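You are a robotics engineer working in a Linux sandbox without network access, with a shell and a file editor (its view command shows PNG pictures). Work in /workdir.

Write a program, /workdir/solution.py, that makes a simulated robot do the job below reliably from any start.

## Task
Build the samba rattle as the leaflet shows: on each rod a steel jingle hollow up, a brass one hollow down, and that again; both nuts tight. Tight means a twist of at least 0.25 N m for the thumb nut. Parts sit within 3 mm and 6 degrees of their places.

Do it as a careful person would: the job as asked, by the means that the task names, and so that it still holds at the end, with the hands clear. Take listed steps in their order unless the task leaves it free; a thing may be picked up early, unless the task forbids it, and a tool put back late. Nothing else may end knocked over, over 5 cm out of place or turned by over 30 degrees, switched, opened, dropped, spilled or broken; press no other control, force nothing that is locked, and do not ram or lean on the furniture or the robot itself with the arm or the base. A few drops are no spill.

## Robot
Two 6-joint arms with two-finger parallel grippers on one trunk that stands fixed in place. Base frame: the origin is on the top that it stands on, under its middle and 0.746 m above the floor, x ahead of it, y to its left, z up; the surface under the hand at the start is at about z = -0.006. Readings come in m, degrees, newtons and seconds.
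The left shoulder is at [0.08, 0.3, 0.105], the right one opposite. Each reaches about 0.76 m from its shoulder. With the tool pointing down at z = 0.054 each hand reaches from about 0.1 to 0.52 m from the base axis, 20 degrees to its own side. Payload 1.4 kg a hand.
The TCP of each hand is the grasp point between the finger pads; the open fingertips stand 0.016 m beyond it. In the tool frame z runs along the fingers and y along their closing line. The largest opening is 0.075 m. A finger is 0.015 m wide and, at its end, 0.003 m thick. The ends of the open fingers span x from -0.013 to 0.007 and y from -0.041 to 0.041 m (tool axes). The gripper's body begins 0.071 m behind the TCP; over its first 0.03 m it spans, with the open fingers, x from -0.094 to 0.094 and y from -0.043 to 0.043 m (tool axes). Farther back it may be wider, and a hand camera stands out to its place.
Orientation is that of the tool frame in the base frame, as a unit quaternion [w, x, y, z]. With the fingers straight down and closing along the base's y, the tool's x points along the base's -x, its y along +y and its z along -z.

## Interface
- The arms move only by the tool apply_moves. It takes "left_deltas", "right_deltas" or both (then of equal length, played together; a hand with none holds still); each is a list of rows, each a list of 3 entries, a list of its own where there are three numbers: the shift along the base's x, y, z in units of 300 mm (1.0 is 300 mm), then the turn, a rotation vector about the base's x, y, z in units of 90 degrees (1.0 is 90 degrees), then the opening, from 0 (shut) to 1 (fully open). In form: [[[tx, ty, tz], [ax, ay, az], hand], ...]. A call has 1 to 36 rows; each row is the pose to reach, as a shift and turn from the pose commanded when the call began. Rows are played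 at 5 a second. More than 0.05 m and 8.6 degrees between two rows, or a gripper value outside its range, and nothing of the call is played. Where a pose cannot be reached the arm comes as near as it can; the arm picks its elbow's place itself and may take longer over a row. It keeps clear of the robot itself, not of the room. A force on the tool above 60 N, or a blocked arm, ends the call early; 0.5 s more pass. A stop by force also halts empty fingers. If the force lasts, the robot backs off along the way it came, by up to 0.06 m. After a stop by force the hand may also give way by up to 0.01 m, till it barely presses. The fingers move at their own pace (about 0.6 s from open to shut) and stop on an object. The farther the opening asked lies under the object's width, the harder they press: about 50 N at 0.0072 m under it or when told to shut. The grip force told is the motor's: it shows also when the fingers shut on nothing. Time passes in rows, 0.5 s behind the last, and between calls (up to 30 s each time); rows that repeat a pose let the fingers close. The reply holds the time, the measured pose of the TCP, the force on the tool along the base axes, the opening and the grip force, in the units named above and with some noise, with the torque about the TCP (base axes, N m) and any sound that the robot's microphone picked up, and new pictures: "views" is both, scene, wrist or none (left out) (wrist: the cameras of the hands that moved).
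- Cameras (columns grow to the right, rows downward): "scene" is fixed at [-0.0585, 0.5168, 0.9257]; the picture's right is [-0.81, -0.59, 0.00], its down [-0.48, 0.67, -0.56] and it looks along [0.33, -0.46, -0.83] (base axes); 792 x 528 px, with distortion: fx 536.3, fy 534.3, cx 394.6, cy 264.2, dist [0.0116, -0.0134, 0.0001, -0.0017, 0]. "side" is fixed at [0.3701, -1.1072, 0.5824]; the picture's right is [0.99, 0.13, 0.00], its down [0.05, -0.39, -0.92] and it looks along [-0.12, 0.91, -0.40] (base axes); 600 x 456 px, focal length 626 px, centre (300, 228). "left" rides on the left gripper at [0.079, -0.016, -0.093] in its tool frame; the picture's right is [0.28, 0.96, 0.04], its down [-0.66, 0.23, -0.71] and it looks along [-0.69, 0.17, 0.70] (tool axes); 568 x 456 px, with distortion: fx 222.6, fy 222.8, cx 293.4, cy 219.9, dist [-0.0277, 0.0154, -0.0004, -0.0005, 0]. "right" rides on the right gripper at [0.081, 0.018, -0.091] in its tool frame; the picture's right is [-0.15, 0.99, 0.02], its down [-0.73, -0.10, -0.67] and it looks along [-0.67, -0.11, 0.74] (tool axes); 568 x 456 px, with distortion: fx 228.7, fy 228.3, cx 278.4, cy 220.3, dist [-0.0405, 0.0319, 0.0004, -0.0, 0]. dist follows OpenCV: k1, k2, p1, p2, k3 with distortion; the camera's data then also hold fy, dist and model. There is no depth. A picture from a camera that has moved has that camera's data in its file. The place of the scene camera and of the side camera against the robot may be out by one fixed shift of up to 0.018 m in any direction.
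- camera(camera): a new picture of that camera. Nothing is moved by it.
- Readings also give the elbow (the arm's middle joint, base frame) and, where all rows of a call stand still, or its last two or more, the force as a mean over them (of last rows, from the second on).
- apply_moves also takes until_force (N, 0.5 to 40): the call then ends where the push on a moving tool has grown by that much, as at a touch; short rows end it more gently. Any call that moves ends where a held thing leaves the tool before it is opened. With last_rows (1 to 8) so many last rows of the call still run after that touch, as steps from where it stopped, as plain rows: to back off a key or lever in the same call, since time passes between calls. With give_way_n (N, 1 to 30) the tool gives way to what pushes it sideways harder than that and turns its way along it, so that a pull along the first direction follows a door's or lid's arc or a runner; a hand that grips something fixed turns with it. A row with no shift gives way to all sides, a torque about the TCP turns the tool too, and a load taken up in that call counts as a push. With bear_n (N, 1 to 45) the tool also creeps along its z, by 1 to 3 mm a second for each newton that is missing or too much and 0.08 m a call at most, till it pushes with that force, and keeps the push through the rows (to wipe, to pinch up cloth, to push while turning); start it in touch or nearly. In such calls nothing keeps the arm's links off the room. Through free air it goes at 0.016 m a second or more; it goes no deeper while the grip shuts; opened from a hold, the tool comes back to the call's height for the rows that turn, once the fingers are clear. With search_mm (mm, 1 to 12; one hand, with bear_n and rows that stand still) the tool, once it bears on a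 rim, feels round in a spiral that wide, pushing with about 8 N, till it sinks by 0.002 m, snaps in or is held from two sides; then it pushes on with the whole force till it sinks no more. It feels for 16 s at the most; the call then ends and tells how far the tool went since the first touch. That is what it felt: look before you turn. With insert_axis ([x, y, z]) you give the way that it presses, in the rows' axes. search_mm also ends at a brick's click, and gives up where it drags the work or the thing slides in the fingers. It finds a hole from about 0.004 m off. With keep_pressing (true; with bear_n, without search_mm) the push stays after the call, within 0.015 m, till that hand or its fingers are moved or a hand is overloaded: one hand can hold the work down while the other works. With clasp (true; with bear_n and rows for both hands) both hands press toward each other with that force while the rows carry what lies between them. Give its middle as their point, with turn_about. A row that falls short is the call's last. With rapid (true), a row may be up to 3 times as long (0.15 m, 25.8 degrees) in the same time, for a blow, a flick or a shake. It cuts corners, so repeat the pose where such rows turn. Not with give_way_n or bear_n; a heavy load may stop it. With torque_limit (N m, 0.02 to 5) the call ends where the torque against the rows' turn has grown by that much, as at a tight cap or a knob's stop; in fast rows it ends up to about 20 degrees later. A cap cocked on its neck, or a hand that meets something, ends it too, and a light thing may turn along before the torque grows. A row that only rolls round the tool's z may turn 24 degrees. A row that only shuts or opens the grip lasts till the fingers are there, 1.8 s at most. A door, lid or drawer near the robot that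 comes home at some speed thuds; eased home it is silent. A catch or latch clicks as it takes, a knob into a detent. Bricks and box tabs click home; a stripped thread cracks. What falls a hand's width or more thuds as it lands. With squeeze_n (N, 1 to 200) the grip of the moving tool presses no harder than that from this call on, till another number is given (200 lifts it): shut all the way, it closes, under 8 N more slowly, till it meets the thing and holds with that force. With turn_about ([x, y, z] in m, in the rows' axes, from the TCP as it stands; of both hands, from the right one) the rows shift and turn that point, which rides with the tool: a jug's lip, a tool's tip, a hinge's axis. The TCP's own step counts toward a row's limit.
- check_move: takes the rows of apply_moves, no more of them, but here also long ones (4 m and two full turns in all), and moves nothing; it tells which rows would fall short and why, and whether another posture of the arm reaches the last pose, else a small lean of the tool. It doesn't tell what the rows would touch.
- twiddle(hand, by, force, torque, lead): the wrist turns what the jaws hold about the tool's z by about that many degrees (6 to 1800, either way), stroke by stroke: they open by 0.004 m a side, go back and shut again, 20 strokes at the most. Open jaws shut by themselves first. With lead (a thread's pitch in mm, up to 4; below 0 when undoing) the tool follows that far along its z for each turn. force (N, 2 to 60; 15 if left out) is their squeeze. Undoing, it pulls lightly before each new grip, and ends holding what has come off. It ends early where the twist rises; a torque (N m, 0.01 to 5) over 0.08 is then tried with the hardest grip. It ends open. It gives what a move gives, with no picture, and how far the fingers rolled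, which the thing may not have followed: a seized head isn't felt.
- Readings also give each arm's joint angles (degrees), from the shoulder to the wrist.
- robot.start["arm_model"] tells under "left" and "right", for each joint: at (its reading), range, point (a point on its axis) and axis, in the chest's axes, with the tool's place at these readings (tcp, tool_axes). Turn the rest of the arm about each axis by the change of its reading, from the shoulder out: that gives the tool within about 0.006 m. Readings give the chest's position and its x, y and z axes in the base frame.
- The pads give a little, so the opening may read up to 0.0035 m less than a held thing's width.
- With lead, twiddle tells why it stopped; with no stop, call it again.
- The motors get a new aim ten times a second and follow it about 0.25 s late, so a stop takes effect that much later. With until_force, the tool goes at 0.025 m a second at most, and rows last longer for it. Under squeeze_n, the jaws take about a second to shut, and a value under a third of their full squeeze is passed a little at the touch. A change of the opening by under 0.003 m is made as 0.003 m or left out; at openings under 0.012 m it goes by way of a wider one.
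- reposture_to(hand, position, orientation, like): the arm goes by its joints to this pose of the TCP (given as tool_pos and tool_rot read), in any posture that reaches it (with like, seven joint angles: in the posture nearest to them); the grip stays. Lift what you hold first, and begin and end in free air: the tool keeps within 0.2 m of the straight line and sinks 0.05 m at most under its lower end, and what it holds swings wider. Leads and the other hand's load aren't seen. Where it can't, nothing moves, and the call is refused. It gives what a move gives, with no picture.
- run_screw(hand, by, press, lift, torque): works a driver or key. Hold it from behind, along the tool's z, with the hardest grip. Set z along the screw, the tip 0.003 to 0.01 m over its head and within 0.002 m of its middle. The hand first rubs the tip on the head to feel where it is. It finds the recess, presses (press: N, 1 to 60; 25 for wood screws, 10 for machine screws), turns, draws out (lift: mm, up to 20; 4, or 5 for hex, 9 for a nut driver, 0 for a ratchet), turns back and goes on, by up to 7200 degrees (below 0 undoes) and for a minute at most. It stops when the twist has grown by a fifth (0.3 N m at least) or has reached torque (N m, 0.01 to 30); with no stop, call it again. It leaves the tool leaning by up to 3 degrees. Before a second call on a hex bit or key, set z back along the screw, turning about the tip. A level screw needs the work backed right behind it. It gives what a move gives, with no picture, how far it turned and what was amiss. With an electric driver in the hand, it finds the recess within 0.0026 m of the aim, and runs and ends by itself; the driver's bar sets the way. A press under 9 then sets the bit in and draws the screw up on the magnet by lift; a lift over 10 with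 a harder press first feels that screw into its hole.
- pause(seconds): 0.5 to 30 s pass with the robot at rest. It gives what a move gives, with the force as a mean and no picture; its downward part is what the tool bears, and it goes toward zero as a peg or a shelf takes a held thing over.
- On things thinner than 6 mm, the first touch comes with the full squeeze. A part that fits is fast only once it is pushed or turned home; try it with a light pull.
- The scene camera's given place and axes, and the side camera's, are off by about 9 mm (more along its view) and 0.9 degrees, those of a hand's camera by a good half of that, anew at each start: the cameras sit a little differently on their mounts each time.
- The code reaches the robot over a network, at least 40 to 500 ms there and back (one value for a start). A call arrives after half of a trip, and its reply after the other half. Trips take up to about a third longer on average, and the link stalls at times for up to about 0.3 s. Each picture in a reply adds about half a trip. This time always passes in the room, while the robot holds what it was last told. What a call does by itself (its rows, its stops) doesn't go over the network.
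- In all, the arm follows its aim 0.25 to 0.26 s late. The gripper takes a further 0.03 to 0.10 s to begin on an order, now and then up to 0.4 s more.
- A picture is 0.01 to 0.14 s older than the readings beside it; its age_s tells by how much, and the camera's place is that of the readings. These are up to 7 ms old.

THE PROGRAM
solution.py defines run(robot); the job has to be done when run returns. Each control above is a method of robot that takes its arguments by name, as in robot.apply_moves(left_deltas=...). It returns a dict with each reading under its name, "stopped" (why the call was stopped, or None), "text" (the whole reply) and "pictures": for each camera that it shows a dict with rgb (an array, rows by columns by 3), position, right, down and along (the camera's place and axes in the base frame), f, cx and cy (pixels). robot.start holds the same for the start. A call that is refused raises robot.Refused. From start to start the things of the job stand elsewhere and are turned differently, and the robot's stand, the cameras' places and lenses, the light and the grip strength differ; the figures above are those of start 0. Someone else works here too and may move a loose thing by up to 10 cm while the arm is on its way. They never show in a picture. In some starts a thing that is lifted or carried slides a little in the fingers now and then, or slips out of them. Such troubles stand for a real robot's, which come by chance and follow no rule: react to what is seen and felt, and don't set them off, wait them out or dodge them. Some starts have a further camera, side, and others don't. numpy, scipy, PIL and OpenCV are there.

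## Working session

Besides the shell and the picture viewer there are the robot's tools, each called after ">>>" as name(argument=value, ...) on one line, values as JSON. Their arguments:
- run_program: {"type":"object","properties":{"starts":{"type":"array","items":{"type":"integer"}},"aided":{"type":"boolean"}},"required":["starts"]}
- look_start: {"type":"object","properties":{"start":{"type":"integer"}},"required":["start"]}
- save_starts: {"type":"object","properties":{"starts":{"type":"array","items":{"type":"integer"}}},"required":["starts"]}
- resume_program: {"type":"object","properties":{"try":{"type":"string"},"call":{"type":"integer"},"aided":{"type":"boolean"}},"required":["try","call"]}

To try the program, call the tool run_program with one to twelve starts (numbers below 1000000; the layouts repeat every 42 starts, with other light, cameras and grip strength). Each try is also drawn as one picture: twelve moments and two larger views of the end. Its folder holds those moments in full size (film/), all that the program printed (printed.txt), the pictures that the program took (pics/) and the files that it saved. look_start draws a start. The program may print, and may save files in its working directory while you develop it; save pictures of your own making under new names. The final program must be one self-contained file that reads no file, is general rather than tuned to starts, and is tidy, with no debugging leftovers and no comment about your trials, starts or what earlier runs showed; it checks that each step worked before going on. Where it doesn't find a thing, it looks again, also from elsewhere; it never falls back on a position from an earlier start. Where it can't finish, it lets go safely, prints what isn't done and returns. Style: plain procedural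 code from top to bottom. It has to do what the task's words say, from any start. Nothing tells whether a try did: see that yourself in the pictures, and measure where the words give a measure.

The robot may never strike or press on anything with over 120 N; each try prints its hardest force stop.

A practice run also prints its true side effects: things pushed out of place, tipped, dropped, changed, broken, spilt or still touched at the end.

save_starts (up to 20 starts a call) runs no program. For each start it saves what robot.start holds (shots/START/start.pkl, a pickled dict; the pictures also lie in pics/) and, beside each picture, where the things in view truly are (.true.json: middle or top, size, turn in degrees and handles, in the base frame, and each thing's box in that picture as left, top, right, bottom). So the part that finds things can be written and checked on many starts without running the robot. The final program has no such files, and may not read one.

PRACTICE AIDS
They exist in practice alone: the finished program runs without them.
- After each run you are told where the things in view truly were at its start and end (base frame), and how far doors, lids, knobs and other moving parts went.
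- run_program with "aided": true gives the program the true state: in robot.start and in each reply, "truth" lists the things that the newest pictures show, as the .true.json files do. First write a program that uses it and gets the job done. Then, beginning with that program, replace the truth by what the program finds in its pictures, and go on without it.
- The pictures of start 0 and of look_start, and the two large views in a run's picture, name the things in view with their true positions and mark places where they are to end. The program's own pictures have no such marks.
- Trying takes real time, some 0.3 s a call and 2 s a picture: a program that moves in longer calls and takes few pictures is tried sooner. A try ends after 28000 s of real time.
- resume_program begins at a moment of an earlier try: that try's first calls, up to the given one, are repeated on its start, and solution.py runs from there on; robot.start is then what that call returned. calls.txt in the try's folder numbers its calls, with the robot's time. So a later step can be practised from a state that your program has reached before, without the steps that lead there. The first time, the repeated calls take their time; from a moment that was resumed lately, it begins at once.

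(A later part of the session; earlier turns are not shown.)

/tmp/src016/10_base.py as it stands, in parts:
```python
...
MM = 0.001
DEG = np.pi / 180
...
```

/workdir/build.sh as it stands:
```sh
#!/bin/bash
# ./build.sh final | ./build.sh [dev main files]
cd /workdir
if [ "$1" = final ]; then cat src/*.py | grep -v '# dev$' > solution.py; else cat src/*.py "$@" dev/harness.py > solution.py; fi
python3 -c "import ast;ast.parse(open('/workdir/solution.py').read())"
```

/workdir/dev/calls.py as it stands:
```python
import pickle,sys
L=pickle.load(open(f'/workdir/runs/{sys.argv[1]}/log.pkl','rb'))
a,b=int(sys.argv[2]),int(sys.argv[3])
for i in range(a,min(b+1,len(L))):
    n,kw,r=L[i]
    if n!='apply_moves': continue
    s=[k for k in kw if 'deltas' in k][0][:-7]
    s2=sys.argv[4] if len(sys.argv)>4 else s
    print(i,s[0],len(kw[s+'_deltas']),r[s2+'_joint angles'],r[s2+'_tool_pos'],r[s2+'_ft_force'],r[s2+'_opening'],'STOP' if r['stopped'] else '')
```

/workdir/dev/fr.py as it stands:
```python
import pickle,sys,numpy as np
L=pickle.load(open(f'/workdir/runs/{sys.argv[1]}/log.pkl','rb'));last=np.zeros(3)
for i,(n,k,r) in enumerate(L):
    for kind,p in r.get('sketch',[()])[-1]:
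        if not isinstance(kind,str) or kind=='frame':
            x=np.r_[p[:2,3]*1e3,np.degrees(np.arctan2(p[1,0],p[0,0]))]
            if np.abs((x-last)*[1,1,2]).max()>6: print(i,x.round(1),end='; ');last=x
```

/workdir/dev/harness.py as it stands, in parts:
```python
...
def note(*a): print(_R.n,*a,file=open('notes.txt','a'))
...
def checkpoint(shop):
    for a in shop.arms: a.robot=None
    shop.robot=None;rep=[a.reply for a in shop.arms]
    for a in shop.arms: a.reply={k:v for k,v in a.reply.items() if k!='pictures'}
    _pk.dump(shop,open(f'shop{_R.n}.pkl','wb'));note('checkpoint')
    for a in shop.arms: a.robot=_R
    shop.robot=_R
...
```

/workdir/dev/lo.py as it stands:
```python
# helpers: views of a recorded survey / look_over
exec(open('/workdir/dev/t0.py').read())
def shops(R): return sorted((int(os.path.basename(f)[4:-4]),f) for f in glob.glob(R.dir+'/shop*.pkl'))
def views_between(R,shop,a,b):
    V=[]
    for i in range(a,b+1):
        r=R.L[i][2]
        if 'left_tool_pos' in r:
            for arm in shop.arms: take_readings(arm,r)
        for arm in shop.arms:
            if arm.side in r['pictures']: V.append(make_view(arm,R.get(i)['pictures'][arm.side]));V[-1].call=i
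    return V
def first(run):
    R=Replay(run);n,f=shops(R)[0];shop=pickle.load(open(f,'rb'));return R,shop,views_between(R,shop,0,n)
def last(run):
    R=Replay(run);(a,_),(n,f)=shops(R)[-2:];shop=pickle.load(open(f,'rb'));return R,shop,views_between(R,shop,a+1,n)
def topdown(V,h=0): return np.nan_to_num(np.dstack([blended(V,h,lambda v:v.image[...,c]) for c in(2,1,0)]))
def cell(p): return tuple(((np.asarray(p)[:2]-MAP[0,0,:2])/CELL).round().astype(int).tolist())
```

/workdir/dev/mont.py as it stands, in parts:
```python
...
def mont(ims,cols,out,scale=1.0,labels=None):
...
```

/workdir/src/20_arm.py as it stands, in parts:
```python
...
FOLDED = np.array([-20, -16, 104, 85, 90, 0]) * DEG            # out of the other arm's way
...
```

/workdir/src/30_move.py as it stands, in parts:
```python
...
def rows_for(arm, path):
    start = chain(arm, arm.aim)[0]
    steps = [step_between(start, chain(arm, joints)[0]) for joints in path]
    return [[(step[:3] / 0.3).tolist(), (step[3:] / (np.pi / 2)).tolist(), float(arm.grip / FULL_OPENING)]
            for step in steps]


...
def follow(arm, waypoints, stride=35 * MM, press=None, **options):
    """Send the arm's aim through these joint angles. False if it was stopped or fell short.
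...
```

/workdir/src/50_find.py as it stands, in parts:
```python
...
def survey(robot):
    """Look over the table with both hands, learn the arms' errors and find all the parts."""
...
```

>>> run_program(starts=[9,19,41])

```text
start 9: the program ran to its end; ended at 2242 s after 1178 calls; force stops 0; side effects: none; picture: runs/019_start9/film.png
truly, at the start (base frame, m): rattle frame middle [0.354, -0.003, 0.041], turned -84.0 degrees; steel jingle middle [0.221, 0.304, 0.019], turned 82.0 degrees; steel jingle middle [0.3, 0.312, 0.019], turned 80.0 degrees; steel jingle middle [0.376, 0.318, 0.019], turned -82.0 degrees; steel jingle middle [0.228, 0.225, 0.019], turned -88.0 degrees; steel jingle middle [0.306, 0.232, 0.019], turned 90.0 degrees; steel jingle middle [0.383, 0.239, 0.019], turned 82.0 degrees; brass jingle middle [0.191, -0.421, 0.017], turned -30.0 degrees; brass jingle middle [0.237, -0.359, 0.017], turned 146.0 degrees; brass jingle middle [0.283, -0.296, 0.017], turned -37.0 degrees; brass jingle middle [0.255, -0.469, 0.017], turned -25.0 degrees; brass jingle middle [0.301, -0.405, 0.017], turned -19.0 degrees; brass jingle middle [0.349, -0.343, 0.017], turned 137.0 degrees; top rail middle [0.268, -0.084, 0.015], turned -78.0 degrees; spacer sleeve middle [0.193, 0.077, 0.019], turned -159.0 degrees; spacer sleeve middle [0.489, -0.107, 0.027], turned 178.0 degrees
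truly, at the end (base frame, m): rattle frame middle [0.423, 0.007, 0.041], turned -158.0 degrees; steel jingle middle [0.221, 0.304, 0.019], turned 82.0 degrees; steel jingle middle [0.3, 0.312, 0.019], turned 80.0 degrees; steel jingle middle [0.376, 0.318, 0.019], turned -82.0 degrees; steel jingle middle [0.228, 0.225, 0.019], turned -88.0 degrees; steel jingle middle [0.306, 0.232, 0.019], turned 90.0 degrees; steel jingle middle [0.383, 0.239, 0.019], turned 82.0 degrees; brass jingle middle [0.191, -0.421, 0.017], turned -30.0 degrees; brass jingle middle [0.237, -0.359, 0.017], turned 146.0 degrees; brass jingle middle [0.283, -0.296, 0.017], turned -37.0 degrees; brass jingle middle [0.255, -0.469, 0.017], turned -25.0 degrees; brass jingle middle [0.301, -0.405, 0.017], turned -19.0 degrees; brass jingle middle [0.349, -0.343, 0.017], turned 137.0 degrees; top rail middle [0.424, 0.007, 0.064], turned -158.0 degrees; spacer sleeve middle [0.325, -0.034, 0.037], turned 87.0 degrees; spacer sleeve middle [0.521, 0.047, 0.037], turned -170.0 degrees
nut: it is not where it was
nut: it is not on the frame
nut: the frame is not where it was
nut: the frame is not where it was
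nut: the fingers did not close on it
nut: the frame is not where it was
Not finished: a nut is not tight.
cpu 75

start 19: the program ran to its end; ended at 844 s after 541 calls; force stops 0; side effects: none; picture: runs/019_start19/film.png
truly, at the start (base frame, m): rattle frame middle [0.354, 0.224, 0.038], turned -93.0 degrees; steel jingle middle [0.262, 0.567, 0.016], turned -104.0 degrees; steel jingle middle [0.34, 0.573, 0.016], turned 90.0 degrees; steel jingle middle [0.418, 0.577, 0.016], turned -97.0 degrees; steel jingle middle [0.267, 0.488, 0.016], turned 91.0 degrees; steel jingle middle [0.345, 0.493, 0.016], turned -84.0 degrees; steel jingle middle [0.422, 0.497, 0.016], turned -65.0 degrees; brass jingle middle [0.184, -0.073, 0.014], turned 77.0 degrees; brass jingle middle [0.261, -0.09, 0.014], turned 65.0 degrees; brass jingle middle [0.337, -0.107, 0.014], turned 71.0 degrees; brass jingle middle [0.167, -0.152, 0.014], turned 68.0 degrees; brass jingle middle [0.243, -0.169, 0.014], turned -103.0 degrees; brass jingle middle [0.32, -0.186, 0.014], turned 71.0 degrees; top rail middle [0.23, 0.196, 0.012], turned 86.0 degrees; spacer sleeve middle [0.305, 0.192, 0.016], turned 9.0 degrees; spacer sleeve middle [0.24, 0.027, 0.016], turned 61.0 degrees
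truly, at the end (base frame, m): rattle frame middle [0.354, 0.227, 0.038], turned -94.0 degrees; steel jingle middle [0.262, 0.567, 0.016], turned -104.0 degrees; steel jingle middle [0.34, 0.573, 0.016], turned 90.0 degrees; steel jingle middle [0.418, 0.577, 0.016], turned -97.0 degrees; steel jingle middle [0.267, 0.488, 0.016], turned 91.0 degrees; steel jingle middle [0.345, 0.493, 0.016], turned -84.0 degrees; steel jingle middle [0.422, 0.497, 0.016], turned -65.0 degrees; brass jingle middle [0.184, -0.073, 0.014], turned 77.0 degrees; brass jingle middle [0.261, -0.09, 0.014], turned 65.0 degrees; brass jingle middle [0.337, -0.107, 0.014], turned 71.0 degrees; brass jingle middle [0.167, -0.152, 0.014], turned 68.0 degrees; brass jingle middle [0.243, -0.169, 0.014], turned -103.0 degrees; brass jingle middle [0.32, -0.186, 0.014], turned 71.0 degrees; top rail middle [0.354, 0.226, 0.061], turned 86.0 degrees; spacer sleeve middle [0.36, 0.332, 0.034], turned 32.0 degrees; spacer sleeve middle [0.347, 0.12, 0.034], turned 81.0 degrees
nut: the fingers met something
nut: it is not on the frame
nut: the fingers met something
nut: it is not on the frame
nut: the fingers met something
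nut: it is not on the frame
nut: the fingers met something
nut: it is not on the frame
nut: it is not where it was
nut: it is not on the frame
Not finished: a nut could not be fitted.
cpu 90

start 41: the program ran to its end; ended at 1257 s after 709 calls; force stops 0; side effects: none; picture: runs/019_start41/film.png
truly, at the start (base frame, m): rattle frame middle [0.22, 0.294, 0.037], turned 82.0 degrees; steel jingle middle [0.403, 0.551, 0.015], turned 99.0 degrees; steel jingle middle [0.481, 0.561, 0.015], turned -89.0 degrees; steel jingle middle [0.557, 0.569, 0.015], turned 99.0 degrees; steel jingle middle [0.412, 0.473, 0.015], turned 86.0 degrees; steel jingle middle [0.489, 0.48, 0.015], turned -82.0 degrees; steel jingle middle [0.568, 0.49, 0.015], turned 82.0 degrees; brass jingle middle [0.138, -0.08, 0.013], turned 114.0 degrees; brass jingle middle [0.216, -0.071, 0.013], turned 95.0 degrees; brass jingle middle [0.294, -0.063, 0.013], turned -74.0 degrees; brass jingle middle [0.148, -0.16, 0.013], turned -72.0 degrees; brass jingle middle [0.225, -0.151, 0.013], turned 80.0 degrees; brass jingle middle [0.303, -0.142, 0.013], turned -72.0 degrees; top rail middle [0.331, 0.168, 0.011], turned -107.0 degrees; spacer sleeve middle [0.456, 0.362, 0.015], turned -107.0 degrees; spacer sleeve middle [0.39, -0.039, 0.015], turned 64.0 degrees
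truly, at the end (base frame, m): rattle frame middle [0.227, 0.312, 0.037], turned 77.0 degrees; steel jingle middle [0.403, 0.551, 0.015], turned 99.0 degrees; steel jingle middle [0.481, 0.561, 0.015], turned -89.0 degrees; steel jingle middle [0.557, 0.569, 0.015], turned 99.0 degrees; steel jingle middle [0.412, 0.473, 0.015], turned 86.0 degrees; steel jingle middle [0.489, 0.48, 0.015], turned -82.0 degrees; steel jingle middle [0.568, 0.49, 0.015], turned 82.0 degrees; brass jingle middle [0.138, -0.08, 0.013], turned 114.0 degrees; brass jingle middle [0.216, -0.071, 0.013], turned 95.0 degrees; brass jingle middle [0.294, -0.063, 0.013], turned -74.0 degrees; brass jingle middle [0.148, -0.16, 0.013], turned -72.0 degrees; brass jingle middle [0.225, -0.151, 0.013], turned 80.0 degrees; brass jingle middle [0.303, -0.142, 0.013], turned -72.0 degrees; top rail middle [0.227, 0.313, 0.06], turned 77.0 degrees; spacer sleeve middle [0.203, 0.209, 0.033], turned -157.0 degrees; spacer sleeve middle [0.251, 0.416, 0.033], turned 131.0 degrees
nut: the frame is not where it was
nut: the frame is not where it was
The rattle is built and both nuts are tight.
cpu 49
```

```bash
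cd /workdir && for s in 9 19 41; do echo == $s; grep "find nut" runs/019_start$s/notes.txt | head -12 | cut -c1-70 | awk '$NF>0.3'; done; python3 dev/fr.py 019_start9 | cut -c1-900; echo; grep -E "STROKE|TROUBLE|wind" runs/019_start41/notes.txt | awk '$2!="wind" || $6>0.14' | cut -c1-60 | head -40
```

```text
== 9
55 find nut [ 432.18 -198.21   10.65] 0 0.93
55 find nut [413.15 146.7   10.17] 0 0.95
55 find nut [43.2  42.02 10.5 ] 0 0.31
55 find nut [299.84 222.63  18.97] 0 0.34
55 find nut [560.9   48.37  20.6 ] 0 0.42
== 19
55 find nut [466.67 235.26  10.68] 0 0.85
55 find nut [536.01 308.6   19.56] 0 0.35
55 find nut [138.85 329.24  10.55] 0 0.69
55 find nut [ 89.24 295.09  11.22] 0 0.43
== 41
55 find nut [522.87 350.87  10.92] 0 0.95
55 find nut [494.32 174.8   10.49] 0 0.88
55 find nut [556.19 121.34  18.59] 0 0.34
55 find nut [463.84 564.8   20.32] 0 0.4
55 [353.9  -3.4  96.4]; 539 [441.4 -42.   39.7]; 651 [446.8 -33.9  40.8]; 927 [440.8 -38.5  42.4]; 1037 [445.7 -28.7  41.2]; 1106 [437.4 -19.4  35. ]; 1178 [422.2   6.2  22.4]; 

232 STROKE -106.0 right False 30 105
410 wind 94 True 1.5 0.18 [0.4, -0.9, 0.2] [1.5, -1.0, 16.7]
411 wind 97 True 1.4 0.16 [0.4, 1.0, 0.1] [1.3, -2.1, 16.9] 
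413 wind 103 True 1.9 0.16 [0.2, 0.2, -0.2] [-0.7, -0.3, 18.
414 wind 105 True 2.0 0.25 [-0.1, -1.0, 0.3] [0.1, -4.6, 16.
417 TROUBLE the frame is not where it was
477 STROKE -106.0 right False 36 105
502 wind 105 True 1.8 0.19 [-0.6, -1.5, -1.7] [-1.1, -3.2, 1
508 wind 3 True 1.4 0.17 [-0.9, -0.1, -1.2] [1.1, 0.3, 17.8]
509 wind 6 True 1.8 0.23 [-0.1, -1.7, -0.8] [1.5, 0.8, 18.9]
510 wind 9 True 2.6 0.35 [-1.2, -0.8, -1.5] [1.7, -0.9, 18.5
511 wind 12 True 2.6 0.46 [-1.1, -1.7, -2.1] [2.8, 0.0, 17.9
512 wind 15 True 3.0 0.48 [-0.9, -0.8, -2.5] [1.4, -2.9, 18.
517 STROKE 106.0 left False 0 180
520 TROUBLE the frame is not where it was
579 STROKE 106.0 left False 0 180
697 wind 23 True 3.6 0.25 [-2.4, 0.6, 16.6] [-0.3, -0.6, 0.2
698 wind 26 True 3.9 0.29 [-2.1, 1.4, 16.6] [-0.1, 0.2, 0.0]
699 wind 29 True 3.8 0.3 [-2.9, -0.6, 15.9] [0.2, -0.1, -0.4
700 wind 32 True 4.6 0.34 [-2.8, -0.5, 15.0] [0.6, 0.8, 0.2]
701 wind 35 True 4.4 0.39 [-3.6, 1.2, 16.6] [0.1, -0.1, 0.5]
702 wind 38 True 4.8 0.37 [-2.2, 1.1, 16.1] [0.0, 0.0, 1.1] 
703 wind 41 True 5.1 0.41 [-2.0, 1.7, 17.6] [1.0, -0.1, 0.2]
704 wind 44 True 5.1 0.41 [-2.3, 2.3, 17.2] [-0.7, 0.0, 0.8]
705 wind 47 True 5.6 0.45 [-2.7, 1.1, 17.3] [-0.9, 0.0, 0.9]
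```

```bash
cd /workdir && cat > /tmp/t.py <<'E'
exec(open('/workdir/dev/lo.py').read())
ims=[]
for s in (9,19):
    R,shop,V=first(f'019_start{s}')
    im=(255*(topdown(V,8*MM).clip(0,255)/255)**0.7).astype(np.uint8)
    for p in shop.loose:
        if p.kind=='nut': cv2.circle(im,cell(p.place[:3,3]),12,(0,0,255),1)
    y=cell(shop.frame[:3,3])[1]
    ims.append(cv2.resize(np.rot90(im[y-250:y+250,85:440])[:,::-1],None,fx=1.4,fy=1.4))
mont(ims,2,'/tmp/a.png',1,(9,19))
E
python3 /tmp/t.py
```

```text
(no output)
```

View /tmp/a.png

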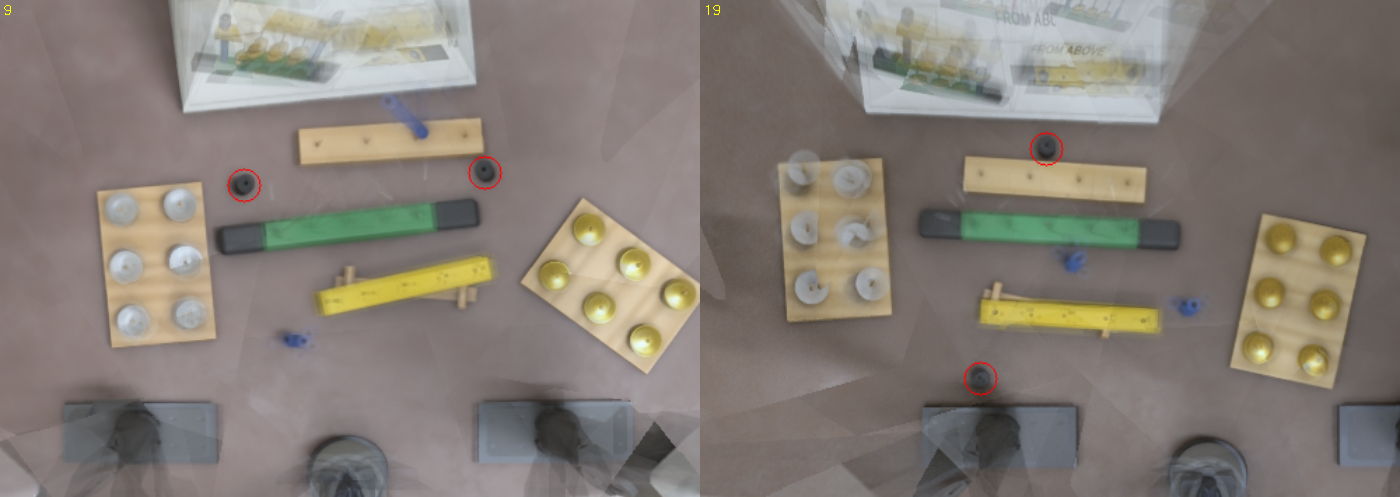

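```bash
cd /workdir && grep -E "PLAN nut|TROUBLE|!!" runs/019_start19/notes.txt | cut -c1-260 | head -8; cat > dev/m_survey.py <<'E'


def run(robot):
    checkpoint(survey(robot))
    raise SystemExit
E
./build.sh dev/m_survey.py; n=$(grep -m1 "TROUBLE" runs/019_start19/notes.txt | cut -d' ' -f1); python3 dev/calls.py 019_start19 $((n-4)) $n | cut -c1-220; grep -E "wind|!!" runs/019_start9/notes.txt | awk '$1>520 && $1<540' | cut -c1-100
```

```text
153 PLAN nut 106 left (0, 3.2, 0.0)
201 PLAN nut -106 left (6, 21.79, 0.0)
203 !! apply_moves None ["row 1 (row 1: the arm would meet the robot's body; short by 0.011 m and 2.0 degrees)"]
205 !! apply_moves None ["row 1 (row 1: the arm would meet the robot's body; short by 0.003 m and 1.0 degrees)"]
206 !! apply_moves None ["row 3 (row 3: the arm would meet the robot's body; short by 0.01 m and 0.0 degrees)"]
207 !! apply_moves None ["row 2 (row 2: the arm would meet the robot's body; short by 0.011 m and 1.0 degrees)"]
208 !! apply_moves None ["row 2 (row 2: the arm would meet the robot's body; short by 0.008 m and 1.0 degrees)"]
209 !! apply_moves None ["row 1 (row 1: the arm would meet the robot's body; short by 0.003 m and 1.0 degrees)"]
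210 l 14 [-30.5, -48.1, 0.0, 127.4, 85.9, 91.8, 31.1] [0.1362, 0.3247, 0.1433] [0.0, 1.0, 0.9] 0.0377 
211 l 14 [-30.5, -48.1, 0.0, 127.4, 85.9, 91.8, 31.1] [0.1362, 0.3247, 0.1433] [-0.3, 0.4, 2.1] 0.0377 
212 l 14 [-30.5, -48.1, 0.0, 127.4, 85.9, 91.8, 31.1] [0.1362, 0.3247, 0.1433] [-0.3, 0.6, 1.9] 0.0377 
213 l 14 [-30.5, -48.1, 0.0, 127.4, 85.9, 91.8, 31.1] [0.1362, 0.3247, 0.1433] [0.6, 0.5, 1.3] 0.0377 
214 l 15 [-30.5, -48.1, 0.0, 127.4, 85.9, 91.8, 31.1] [0.1362, 0.3247, 0.1433] [1.1, 0.6, 1.3] 0.0377 
```

```bash
cd /workdir && cat > dev/m_survey.py <<'E'


def run(robot):
    shop=survey(robot);checkpoint(shop)
    rng=np.random.default_rng(int(abs(shop.frame[1,3])*1e7));out=[]
    for arm in shop.arms:
        q0=DEG*np.array([0,0,88,60,90,0]);follow(arm,[q0])
        for _ in range(30):
            w=DEG*np.array([rng.uniform(0,86),np.clip(rng.normal(90,25),25,155),rng.uniform(-112,112)]);j2=rng.uniform(-50,40)*DEG
            a=np.r_[0,j2,85*DEG,w];path=list(np.linspace(q0,a,7)[1:])+[np.r_[0,j2,j3*DEG,w] for j3 in np.linspace(100,172.5,30)]
            try: r=robot.check_move(**{arm.side+'_deltas':rows_for(arm,path)});out.append((arm.side,path,r['text']))
            except robot.Refused as e: note(e)
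        follow(arm,[FOLDED])
    _pk.dump(out,open('self.pkl','wb'))
E
./build.sh dev/m_survey.py
```

```text
(no output)
```

>>> run_program(starts=[11,15,16,17,18,20,23,27,28])

```text
start 11: the program ran to its end; ended at 113 s after 119 calls; force stops 0; side effects: none; picture: runs/020_start11/film.png
truly, at the start (base frame, m): rattle frame middle [0.334, 0.045, 0.037], turned 103.0 degrees; steel jingle middle [0.277, 0.423, 0.015], turned 105.0 degrees; steel jingle middle [0.353, 0.439, 0.015], turned 110.0 degrees; steel jingle middle [0.43, 0.453, 0.015], turned -98.0 degrees; steel jingle middle [0.292, 0.345, 0.015], turned 109.0 degrees; steel jingle middle [0.37, 0.359, 0.015], turned 98.0 degrees; steel jingle middle [0.445, 0.375, 0.015], turned 89.0 degrees; brass jingle middle [0.288, -0.23, 0.013], turned -89.0 degrees; brass jingle middle [0.367, -0.23, 0.013], turned 100.0 degrees; brass jingle middle [0.444, -0.23, 0.013], turned -70.0 degrees; brass jingle middle [0.289, -0.31, 0.013], turned -91.0 degrees; brass jingle middle [0.368, -0.31, 0.013], turned -69.0 degrees; brass jingle middle [0.444, -0.31, 0.013], turned -88.0 degrees; top rail middle [0.194, -0.005, 0.011], turned 95.0 degrees; spacer sleeve middle [0.061, 0.158, 0.015], turned 136.0 degrees; spacer sleeve middle [0.436, 0.143, 0.023], turned 173.0 degrees
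truly, at the end (base frame, m): rattle frame middle [0.334, 0.045, 0.037], turned 103.0 degrees; steel jingle middle [0.277, 0.423, 0.015], turned 105.0 degrees; steel jingle middle [0.353, 0.439, 0.015], turned 110.0 degrees; steel jingle middle [0.43, 0.453, 0.015], turned -98.0 degrees; steel jingle middle [0.292, 0.345, 0.015], turned 109.0 degrees; steel jingle middle [0.37, 0.359, 0.015], turned 98.0 degrees; steel jingle middle [0.445, 0.375, 0.015], turned 89.0 degrees; brass jingle middle [0.288, -0.23, 0.013], turned -89.0 degrees; brass jingle middle [0.367, -0.23, 0.013], turned 100.0 degrees; brass jingle middle [0.444, -0.23, 0.013], turned -70.0 degrees; brass jingle middle [0.289, -0.31, 0.013], turned -91.0 degrees; brass jingle middle [0.368, -0.31, 0.013], turned -69.0 degrees; brass jingle middle [0.444, -0.31, 0.013], turned -88.0 degrees; top rail middle [0.194, -0.005, 0.011], turned 95.0 degrees; spacer sleeve middle [0.061, 0.158, 0.015], turned 136.0 degrees; spacer sleeve middle [0.436, 0.143, 0.023], turned 173.0 degrees
cpu 20

start 15: the program ran to its end; ended at 129 s after 119 calls; force stops 0; side effects: none; picture: runs/020_start15/film.png
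truly, at the start (base frame, m): rattle frame middle [0.319, 0.0, 0.043], turned -80.0 degrees; steel jingle middle [0.262, 0.411, 0.021], turned -87.0 degrees; steel jingle middle [0.34, 0.4, 0.021], turned -123.0 degrees; steel jingle middle [0.416, 0.386, 0.021], turned 83.0 degrees; steel jingle middle [0.25, 0.332, 0.021], turned 65.0 degrees; steel jingle middle [0.326, 0.32, 0.021], turned -109.0 degrees; steel jingle middle [0.404, 0.307, 0.021], turned -114.0 degrees; brass jingle middle [0.223, -0.283, 0.019], turned 99.0 degrees; brass jingle middle [0.299, -0.267, 0.019], turned -68.0 degrees; brass jingle middle [0.375, -0.251, 0.019], turned -80.0 degrees; brass jingle middle [0.238, -0.361, 0.019], turned -87.0 degrees; brass jingle middle [0.315, -0.347, 0.019], turned 89.0 degrees; brass jingle middle [0.391, -0.331, 0.019], turned 105.0 degrees; top rail middle [0.219, 0.018, 0.017], turned 82.0 degrees; spacer sleeve middle [0.472, 0.255, 0.021], turned 39.0 degrees; spacer sleeve middle [0.062, -0.095, 0.021], turned 52.0 degrees
truly, at the end (base frame, m): rattle frame middle [0.319, 0.0, 0.043], turned -80.0 degrees; steel jingle middle [0.262, 0.411, 0.021], turned -87.0 degrees; steel jingle middle [0.34, 0.4, 0.021], turned -123.0 degrees; steel jingle middle [0.416, 0.386, 0.021], turned 83.0 degrees; steel jingle middle [0.25, 0.332, 0.021], turned 65.0 degrees; steel jingle middle [0.326, 0.32, 0.021], turned -109.0 degrees; steel jingle middle [0.404, 0.307, 0.021], turned -114.0 degrees; brass jingle middle [0.223, -0.283, 0.019], turned 99.0 degrees; brass jingle middle [0.299, -0.267, 0.019], turned -68.0 degrees; brass jingle middle [0.375, -0.251, 0.019], turned -80.0 degrees; brass jingle middle [0.238, -0.361, 0.019], turned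 -87.0 degrees; brass jingle middle [0.315, -0.347, 0.019], turned 89.0 degrees; brass jingle middle [0.391, -0.331, 0.019], turned 105.0 degrees; top rail middle [0.219, 0.018, 0.017], turned 82.0 degrees; spacer sleeve middle [0.472, 0.255, 0.021], turned 39.0 degrees; spacer sleeve middle [0.062, -0.095, 0.021], turned 52.0 degrees
cpu 21

start 16: the program ran to its end; ended at 115 s after 119 calls; force stops 0; side effects: none; picture: runs/020_start16/film.png
truly, at the start (base frame, m): rattle frame middle [0.311, 0.001, 0.036], turned -101.0 degrees; steel jingle middle [0.364, 0.313, 0.014], turned 83.0 degrees; steel jingle middle [0.438, 0.34, 0.014], turned 94.0 degrees; steel jingle middle [0.512, 0.366, 0.014], turned -87.0 degrees; steel jingle middle [0.392, 0.238, 0.014], turned -69.0 degrees; steel jingle middle [0.466, 0.265, 0.014], turned 115.0 degrees; steel jingle middle [0.539, 0.291, 0.014], turned 99.0 degrees; brass jingle middle [0.267, -0.234, 0.012], turned 102.0 degrees; brass jingle middle [0.343, -0.243, 0.012], turned 76.0 degrees; brass jingle middle [0.421, -0.254, 0.012], turned -103.0 degrees; brass jingle middle [0.257, -0.312, 0.012], turned -108.0 degrees; brass jingle middle [0.334, -0.323, 0.012], turned -91.0 degrees; brass jingle middle [0.411, -0.333, 0.012], turned -112.0 degrees; top rail middle [0.248, 0.014, 0.01], turned 78.0 degrees; spacer sleeve middle [0.386, 0.105, 0.014], turned 180.0 degrees; spacer sleeve middle [0.162, -0.095, 0.014], turned 2.0 degrees
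truly, at the end (base frame, m): rattle frame middle [0.311, 0.001, 0.036], turned -101.0 degrees; steel jingle middle [0.364, 0.313, 0.014], turned 83.0 degrees; steel jingle middle [0.438, 0.34, 0.014], turned 94.0 degrees; steel jingle middle [0.512, 0.366, 0.014], turned -87.0 degrees; steel jingle middle [0.392, 0.238, 0.014], turned -69.0 degrees; steel jingle middle [0.466, 0.265, 0.014], turned 115.0 degrees; steel jingle middle [0.539, 0.291, 0.014], turned 99.0 degrees; brass jingle middle [0.267, -0.234, 0.012], turned 102.0 degrees; brass jingle middle [0.343, -0.243, 0.012], turned 76.0 degrees; brass jingle middle [0.421, -0.254, 0.012], turned -103.0 degrees; brass jingle middle [0.257, -0.312, 0.012], turned -108.0 degrees; brass jingle middle [0.334, -0.323, 0.012], turned -91.0 degrees; brass jingle middle [0.411, -0.333, 0.012], turned -112.0 degrees; top rail middle [0.248, 0.014, 0.01], turned 78.0 degrees; spacer sleeve middle [0.386, 0.105, 0.014], turned 180.0 degrees; spacer sleeve middle [0.162, -0.095, 0.014], turned 2.0 degrees
cpu 21

start 17: the program ran to its end; ended at 151 s after 119 calls; force stops 0; side effects: none; picture: runs/020_start17/film.png
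truly, at the start (base frame, m): rattle frame middle [0.376, 0.071, 0.04], turned -100.0 degrees; steel jingle middle [0.221, 0.485, 0.018], turned 85.0 degrees; steel jingle middle [0.297, 0.468, 0.018], turned -101.0 degrees; steel jingle middle [0.373, 0.451, 0.018], turned -110.0 degrees; steel jingle middle [0.204, 0.406, 0.018], turned 60.0 degrees; steel jingle middle [0.28, 0.389, 0.018], turned -107.0 degrees; steel jingle middle [0.356, 0.373, 0.018], turned -120.0 degrees; brass jingle middle [0.182, -0.21, 0.017], turned 109.0 degrees; brass jingle middle [0.258, -0.202, 0.017], turned 102.0 degrees; brass jingle middle [0.336, -0.193, 0.017], turned 115.0 degrees; brass jingle middle [0.19, -0.289, 0.017], turned -84.0 degrees; brass jingle middle [0.266, -0.282, 0.017], turned 101.0 degrees; brass jingle middle [0.345, -0.273, 0.017], turned -101.0 degrees; top rail middle [0.242, 0.14, 0.015], turned 75.0 degrees; spacer sleeve middle [0.527, 0.115, 0.018], turned -118.0 degrees; spacer sleeve middle [0.256, -0.031, 0.018], turned 50.0 degrees
truly, at the end (base frame, m): rattle frame middle [0.376, 0.071, 0.04], turned -100.0 degrees; steel jingle middle [0.221, 0.485, 0.018], turned 85.0 degrees; steel jingle middle [0.297, 0.468, 0.018], turned -101.0 degrees; steel jingle middle [0.373, 0.451, 0.018], turned -110.0 degrees; steel jingle middle [0.204, 0.406, 0.018], turned 60.0 degrees; steel jingle middle [0.28, 0.389, 0.018], turned -107.0 degrees; steel jingle middle [0.356, 0.373, 0.018], turned -120.0 degrees; brass jingle middle [0.182, -0.21, 0.017], turned 109.0 degrees; brass jingle middle [0.258, -0.202, 0.017], turned 102.0 degrees; brass jingle middle [0.336, -0.193, 0.017], turned 115.0 degrees; brass jingle middle [0.19, -0.289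, 0.017], turned -84.0 degrees; brass jingle middle [0.266, -0.282, 0.017], turned 101.0 degrees; brass jingle middle [0.345, -0.273, 0.017], turned -101.0 degrees; top rail middle [0.242, 0.14, 0.015], turned 75.0 degrees; spacer sleeve middle [0.527, 0.115, 0.018], turned -118.0 degrees; spacer sleeve middle [0.256, -0.031, 0.018], turned 50.0 degrees
cpu 20

start 18: the program ran to its end; ended at 131 s after 119 calls; force stops 0; side effects: none; picture: runs/020_start18/film.png
truly, at the start (base frame, m): rattle frame middle [0.345, 0.221, 0.036], turned -98.0 degrees; steel jingle middle [0.332, 0.617, 0.014], turned -88.0 degrees; steel jingle middle [0.406, 0.596, 0.014], turned 69.0 degrees; steel jingle middle [0.482, 0.574, 0.014], turned -118.0 degrees; steel jingle middle [0.31, 0.54, 0.014], turned 59.0 degrees; steel jingle middle [0.384, 0.519, 0.014], turned 84.0 degrees; steel jingle middle [0.459, 0.497, 0.014], turned -134.0 degrees; brass jingle middle [0.132, -0.112, 0.012], turned -73.0 degrees; brass jingle middle [0.199, -0.077, 0.012], turned -59.0 degrees; brass jingle middle [0.269, -0.041, 0.012], turned 109.0 degrees; brass jingle middle [0.166, -0.183, 0.012], turned -50.0 degrees; brass jingle middle [0.237, -0.148, 0.012], turned -86.0 degrees; brass jingle middle [0.306, -0.112, 0.012], turned -62.0 degrees; top rail middle [0.279, 0.18, 0.01], turned 78.0 degrees; spacer sleeve middle [0.251, 0.377, 0.014], turned 58.0 degrees; spacer sleeve middle [0.485, 0.132, 0.014], turned 24.0 degrees
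truly, at the end (base frame, m): rattle frame middle [0.345, 0.221, 0.036], turned -98.0 degrees; steel jingle middle [0.332, 0.617, 0.014], turned -88.0 degrees; steel jingle middle [0.406, 0.596, 0.014], turned 69.0 degrees; steel jingle middle [0.482, 0.574, 0.014], turned -118.0 degrees; steel jingle middle [0.31, 0.54, 0.014], turned 59.0 degrees; steel jingle middle [0.384, 0.519, 0.014], turned 84.0 degrees; steel jingle middle [0.459, 0.497, 0.014], turned -134.0 degrees; brass jingle middle [0.132, -0.112, 0.012], turned -73.0 degrees; brass jingle middle [0.199, -0.077, 0.012], turned -59.0 degrees; brass jingle middle [0.269, -0.041, 0.012], turned 109.0 degrees; brass jingle middle [0.166, -0.183, 0.012], turned -50.0 degrees; brass jingle middle [0.237, -0.148, 0.012], turned -86.0 degrees; brass jingle middle [0.306, -0.112, 0.012], turned -62.0 degrees; top rail middle [0.279, 0.18, 0.01], turned 78.0 degrees; spacer sleeve middle [0.251, 0.377, 0.014], turned 58.0 degrees; spacer sleeve middle [0.485, 0.132, 0.014], turned 24.0 degrees
cpu 20

start 20: the program ran to its end; ended at 102 s after 119 calls; force stops 0; side effects: none; picture: runs/020_start20/film.png
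truly, at the start (base frame, m): rattle frame middle [0.326, 0.07, 0.04], turned -81.0 degrees; steel jingle middle [0.24, 0.407, 0.018], turned 91.0 degrees; steel jingle middle [0.319, 0.411, 0.018], turned 98.0 degrees; steel jingle middle [0.396, 0.414, 0.018], turned 110.0 degrees; steel jingle middle [0.244, 0.328, 0.018], turned 76.0 degrees; steel jingle middle [0.322, 0.331, 0.018], turned -106.0 degrees; steel jingle middle [0.4, 0.334, 0.018], turned 89.0 degrees; brass jingle middle [0.193, -0.251, 0.016], turned 115.0 degrees; brass jingle middle [0.271, -0.237, 0.016], turned 109.0 degrees; brass jingle middle [0.346, -0.221, 0.016], turned 116.0 degrees; brass jingle middle [0.209, -0.33, 0.016], turned -75.0 degrees; brass jingle middle [0.285, -0.315, 0.016], turned -79.0 degrees; brass jingle middle [0.362, -0.3, 0.016], turned -74.0 degrees; top rail middle [0.238, -0.023, 0.014], turned -82.0 degrees; spacer sleeve middle [0.427, 0.255, 0.018], turned 36.0 degrees; spacer sleeve middle [0.234, 0.175, 0.018], turned -14.0 degrees
truly, at the end (base frame, m): rattle frame middle [0.326, 0.07, 0.04], turned -81.0 degrees; steel jingle middle [0.24, 0.407, 0.018], turned 91.0 degrees; steel jingle middle [0.319, 0.411, 0.018], turned 98.0 degrees; steel jingle middle [0.396, 0.414, 0.018], turned 110.0 degrees; steel jingle middle [0.244, 0.328, 0.018], turned 76.0 degrees; steel jingle middle [0.322, 0.331, 0.018], turned -106.0 degrees; steel jingle middle [0.4, 0.334, 0.018], turned 89.0 degrees; brass jingle middle [0.193, -0.251, 0.016], turned 115.0 degrees; brass jingle middle [0.271, -0.237, 0.016], turned 109.0 degrees; brass jingle middle [0.346, -0.221, 0.016], turned 116.0 degrees; brass jingle middle [0.209, -0.33, 0.016], turned -75.0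 degrees; brass jingle middle [0.285, -0.315, 0.016], turned -79.0 degrees; brass jingle middle [0.362, -0.3, 0.016], turned -74.0 degrees; top rail middle [0.238, -0.023, 0.014], turned -82.0 degrees; spacer sleeve middle [0.427, 0.255, 0.018], turned 36.0 degrees; spacer sleeve middle [0.234, 0.175, 0.018], turned -14.0 degrees
cpu 20

start 23: the program ran to its end; ended at 102 s after 119 calls; force stops 0; side effects: none; picture: runs/020_start23/film.png
truly, at the start (base frame, m): rattle frame middle [0.373, 0.142, 0.038], turned -103.0 degrees; steel jingle middle [0.228, 0.538, 0.016], turned -106.0 degrees; steel jingle middle [0.305, 0.527, 0.016], turned 75.0 degrees; steel jingle middle [0.383, 0.519, 0.016], turned 76.0 degrees; steel jingle middle [0.217, 0.458, 0.016], turned -99.0 degrees; steel jingle middle [0.296, 0.449, 0.016], turned -85.0 degrees; steel jingle middle [0.373, 0.439, 0.016], turned -110.0 degrees; brass jingle middle [0.236, -0.072, 0.014], turned 28.0 degrees; brass jingle middle [0.293, -0.126, 0.014], turned -128.0 degrees; brass jingle middle [0.348, -0.18, 0.014], turned 26.0 degrees; brass jingle middle [0.181, -0.13, 0.014], turned -140.0 degrees; brass jingle middle [0.238, -0.183, 0.014], turned -139.0 degrees; brass jingle middle [0.294, -0.238, 0.014], turned -113.0 degrees; top rail middle [0.283, 0.086, 0.013], turned 80.0 degrees; spacer sleeve middle [0.434, -0.043, 0.016], turned 34.0 degrees; spacer sleeve middle [0.231, 0.271, 0.016], turned 27.0 degrees
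truly, at the end (base frame, m): rattle frame middle [0.373, 0.142, 0.038], turned -103.0 degrees; steel jingle middle [0.228, 0.538, 0.016], turned -106.0 degrees; steel jingle middle [0.305, 0.527, 0.016], turned 75.0 degrees; steel jingle middle [0.383, 0.519, 0.016], turned 76.0 degrees; steel jingle middle [0.217, 0.458, 0.016], turned -99.0 degrees; steel jingle middle [0.296, 0.449, 0.016], turned -85.0 degrees; steel jingle middle [0.373, 0.439, 0.016], turned -110.0 degrees; brass jingle middle [0.236, -0.072, 0.014], turned 28.0 degrees; brass jingle middle [0.293, -0.126, 0.014], turned -128.0 degrees; brass jingle middle [0.348, -0.18, 0.014], turned 26.0 degrees; brass jingle middle [0.181, -0.13, 0.014], turned -140.0 degrees; brass jingle middle [0.238, -0.183, 0.014], turned -139.0 degrees; brass jingle middle [0.294, -0.238, 0.014], turned -113.0 degrees; top rail middle [0.283, 0.086, 0.013], turned 80.0 degrees; spacer sleeve middle [0.434, -0.043, 0.016], turned 34.0 degrees; spacer sleeve middle [0.231, 0.271, 0.016], turned 27.0 degrees
cpu 20

start 27: the program ran to its end; ended at 102 s after 119 calls; force stops 0; side effects: none; picture: runs/020_start27/film.png
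truly, at the start (base frame, m): rattle frame middle [0.318, 0.183, 0.036], turned -95.0 degrees; steel jingle middle [0.257, 0.556, 0.014], turned 90.0 degrees; steel jingle middle [0.334, 0.538, 0.014], turned 92.0 degrees; steel jingle middle [0.411, 0.52, 0.014], turned 70.0 degrees; steel jingle middle [0.239, 0.478, 0.014], turned 90.0 degrees; steel jingle middle [0.315, 0.459, 0.014], turned -96.0 degrees; steel jingle middle [0.39, 0.442, 0.014], turned 65.0 degrees; brass jingle middle [0.278, -0.156, 0.012], turned 97.0 degrees; brass jingle middle [0.348, -0.123, 0.012], turned 103.0 degrees; brass jingle middle [0.419, -0.091, 0.012], turned 114.0 degrees; brass jingle middle [0.31, -0.228, 0.012], turned -77.0 degrees; brass jingle middle [0.383, -0.197, 0.012], turned -62.0 degrees; brass jingle middle [0.452, -0.163, 0.012], turned -62.0 degrees; top rail middle [0.189, 0.257, 0.011], turned 72.0 degrees; spacer sleeve middle [0.282, 0.331, 0.014], turned 137.0 degrees; spacer sleeve middle [0.389, 0.329, 0.014], turned -76.0 degrees
truly, at the end (base frame, m): rattle frame middle [0.318, 0.183, 0.036], turned -95.0 degrees; steel jingle middle [0.257, 0.556, 0.014], turned 90.0 degrees; steel jingle middle [0.334, 0.538, 0.014], turned 92.0 degrees; steel jingle middle [0.411, 0.52, 0.014], turned 70.0 degrees; steel jingle middle [0.239, 0.478, 0.014], turned 90.0 degrees; steel jingle middle [0.315, 0.459, 0.014], turned -96.0 degrees; steel jingle middle [0.39, 0.442, 0.014], turned 65.0 degrees; brass jingle middle [0.278, -0.156, 0.012], turned 97.0 degrees; brass jingle middle [0.348, -0.123, 0.012], turned 103.0 degrees; brass jingle middle [0.419, -0.091, 0.012], turned 114.0 degrees; brass jingle middle [0.31, -0.228, 0.012], turned -77.0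 degrees; brass jingle middle [0.383, -0.197, 0.012], turned -62.0 degrees; brass jingle middle [0.452, -0.163, 0.012], turned -62.0 degrees; top rail middle [0.189, 0.257, 0.011], turned 72.0 degrees; spacer sleeve middle [0.282, 0.331, 0.014], turned 137.0 degrees; spacer sleeve middle [0.389, 0.329, 0.014], turned -76.0 degrees
cpu 20

start 28: the program ran to its end; ended at 115 s after 119 calls; force stops 0; side effects: none; picture: runs/020_start28/film.png
truly, at the start (base frame, m): rattle frame middle [0.273, 0.089, 0.044], turned -94.0 degrees; steel jingle middle [0.236, 0.476, 0.022], turned -77.0 degrees; steel jingle middle [0.314, 0.464, 0.022], turned -76.0 degrees; steel jingle middle [0.39, 0.452, 0.022], turned -113.0 degrees; steel jingle middle [0.224, 0.395, 0.022], turned -120.0 degrees; steel jingle middle [0.301, 0.384, 0.022], turned 62.0 degrees; steel jingle middle [0.378, 0.373, 0.022], turned 86.0 degrees; brass jingle middle [0.212, -0.188, 0.02], turned -77.0 degrees; brass jingle middle [0.285, -0.216, 0.02], turned 83.0 degrees; brass jingle middle [0.357, -0.244, 0.02], turned 69.0 degrees; brass jingle middle [0.183, -0.263, 0.02], turned -99.0 degrees; brass jingle middle [0.256, -0.291, 0.02], turned -97.0 degrees; brass jingle middle [0.329, -0.319, 0.02], turned 75.0 degrees; top rail middle [0.191, 0.064, 0.018], turned 81.0 degrees; spacer sleeve middle [0.332, 0.252, 0.022], turned 36.0 degrees; spacer sleeve middle [0.404, -0.103, 0.022], turned 92.0 degrees
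truly, at the end (base frame, m): rattle frame middle [0.273, 0.089, 0.044], turned -94.0 degrees; steel jingle middle [0.236, 0.476, 0.022], turned -77.0 degrees; steel jingle middle [0.314, 0.464, 0.022], turned -76.0 degrees; steel jingle middle [0.39, 0.452, 0.022], turned -113.0 degrees; steel jingle middle [0.224, 0.395, 0.022], turned -120.0 degrees; steel jingle middle [0.301, 0.384, 0.022], turned 62.0 degrees; steel jingle middle [0.378, 0.373, 0.022], turned 86.0 degrees; brass jingle middle [0.212, -0.188, 0.02], turned -77.0 degrees; brass jingle middle [0.285, -0.216, 0.02], turned 83.0 degrees; brass jingle middle [0.357, -0.244, 0.02], turned 69.0 degrees; brass jingle middle [0.183, -0.263, 0.02], turned -99.0 degrees; brass jingle middle [0.256, -0.291, 0.02], turned -97.0 degrees; brass jingle middle [0.329, -0.319, 0.02], turned 75.0 degrees; top rail middle [0.191, 0.064, 0.018], turned 81.0 degrees; spacer sleeve middle [0.332, 0.252, 0.022], turned 36.0 degrees; spacer sleeve middle [0.404, -0.103, 0.022], turned 92.0 degrees
cpu 20
```

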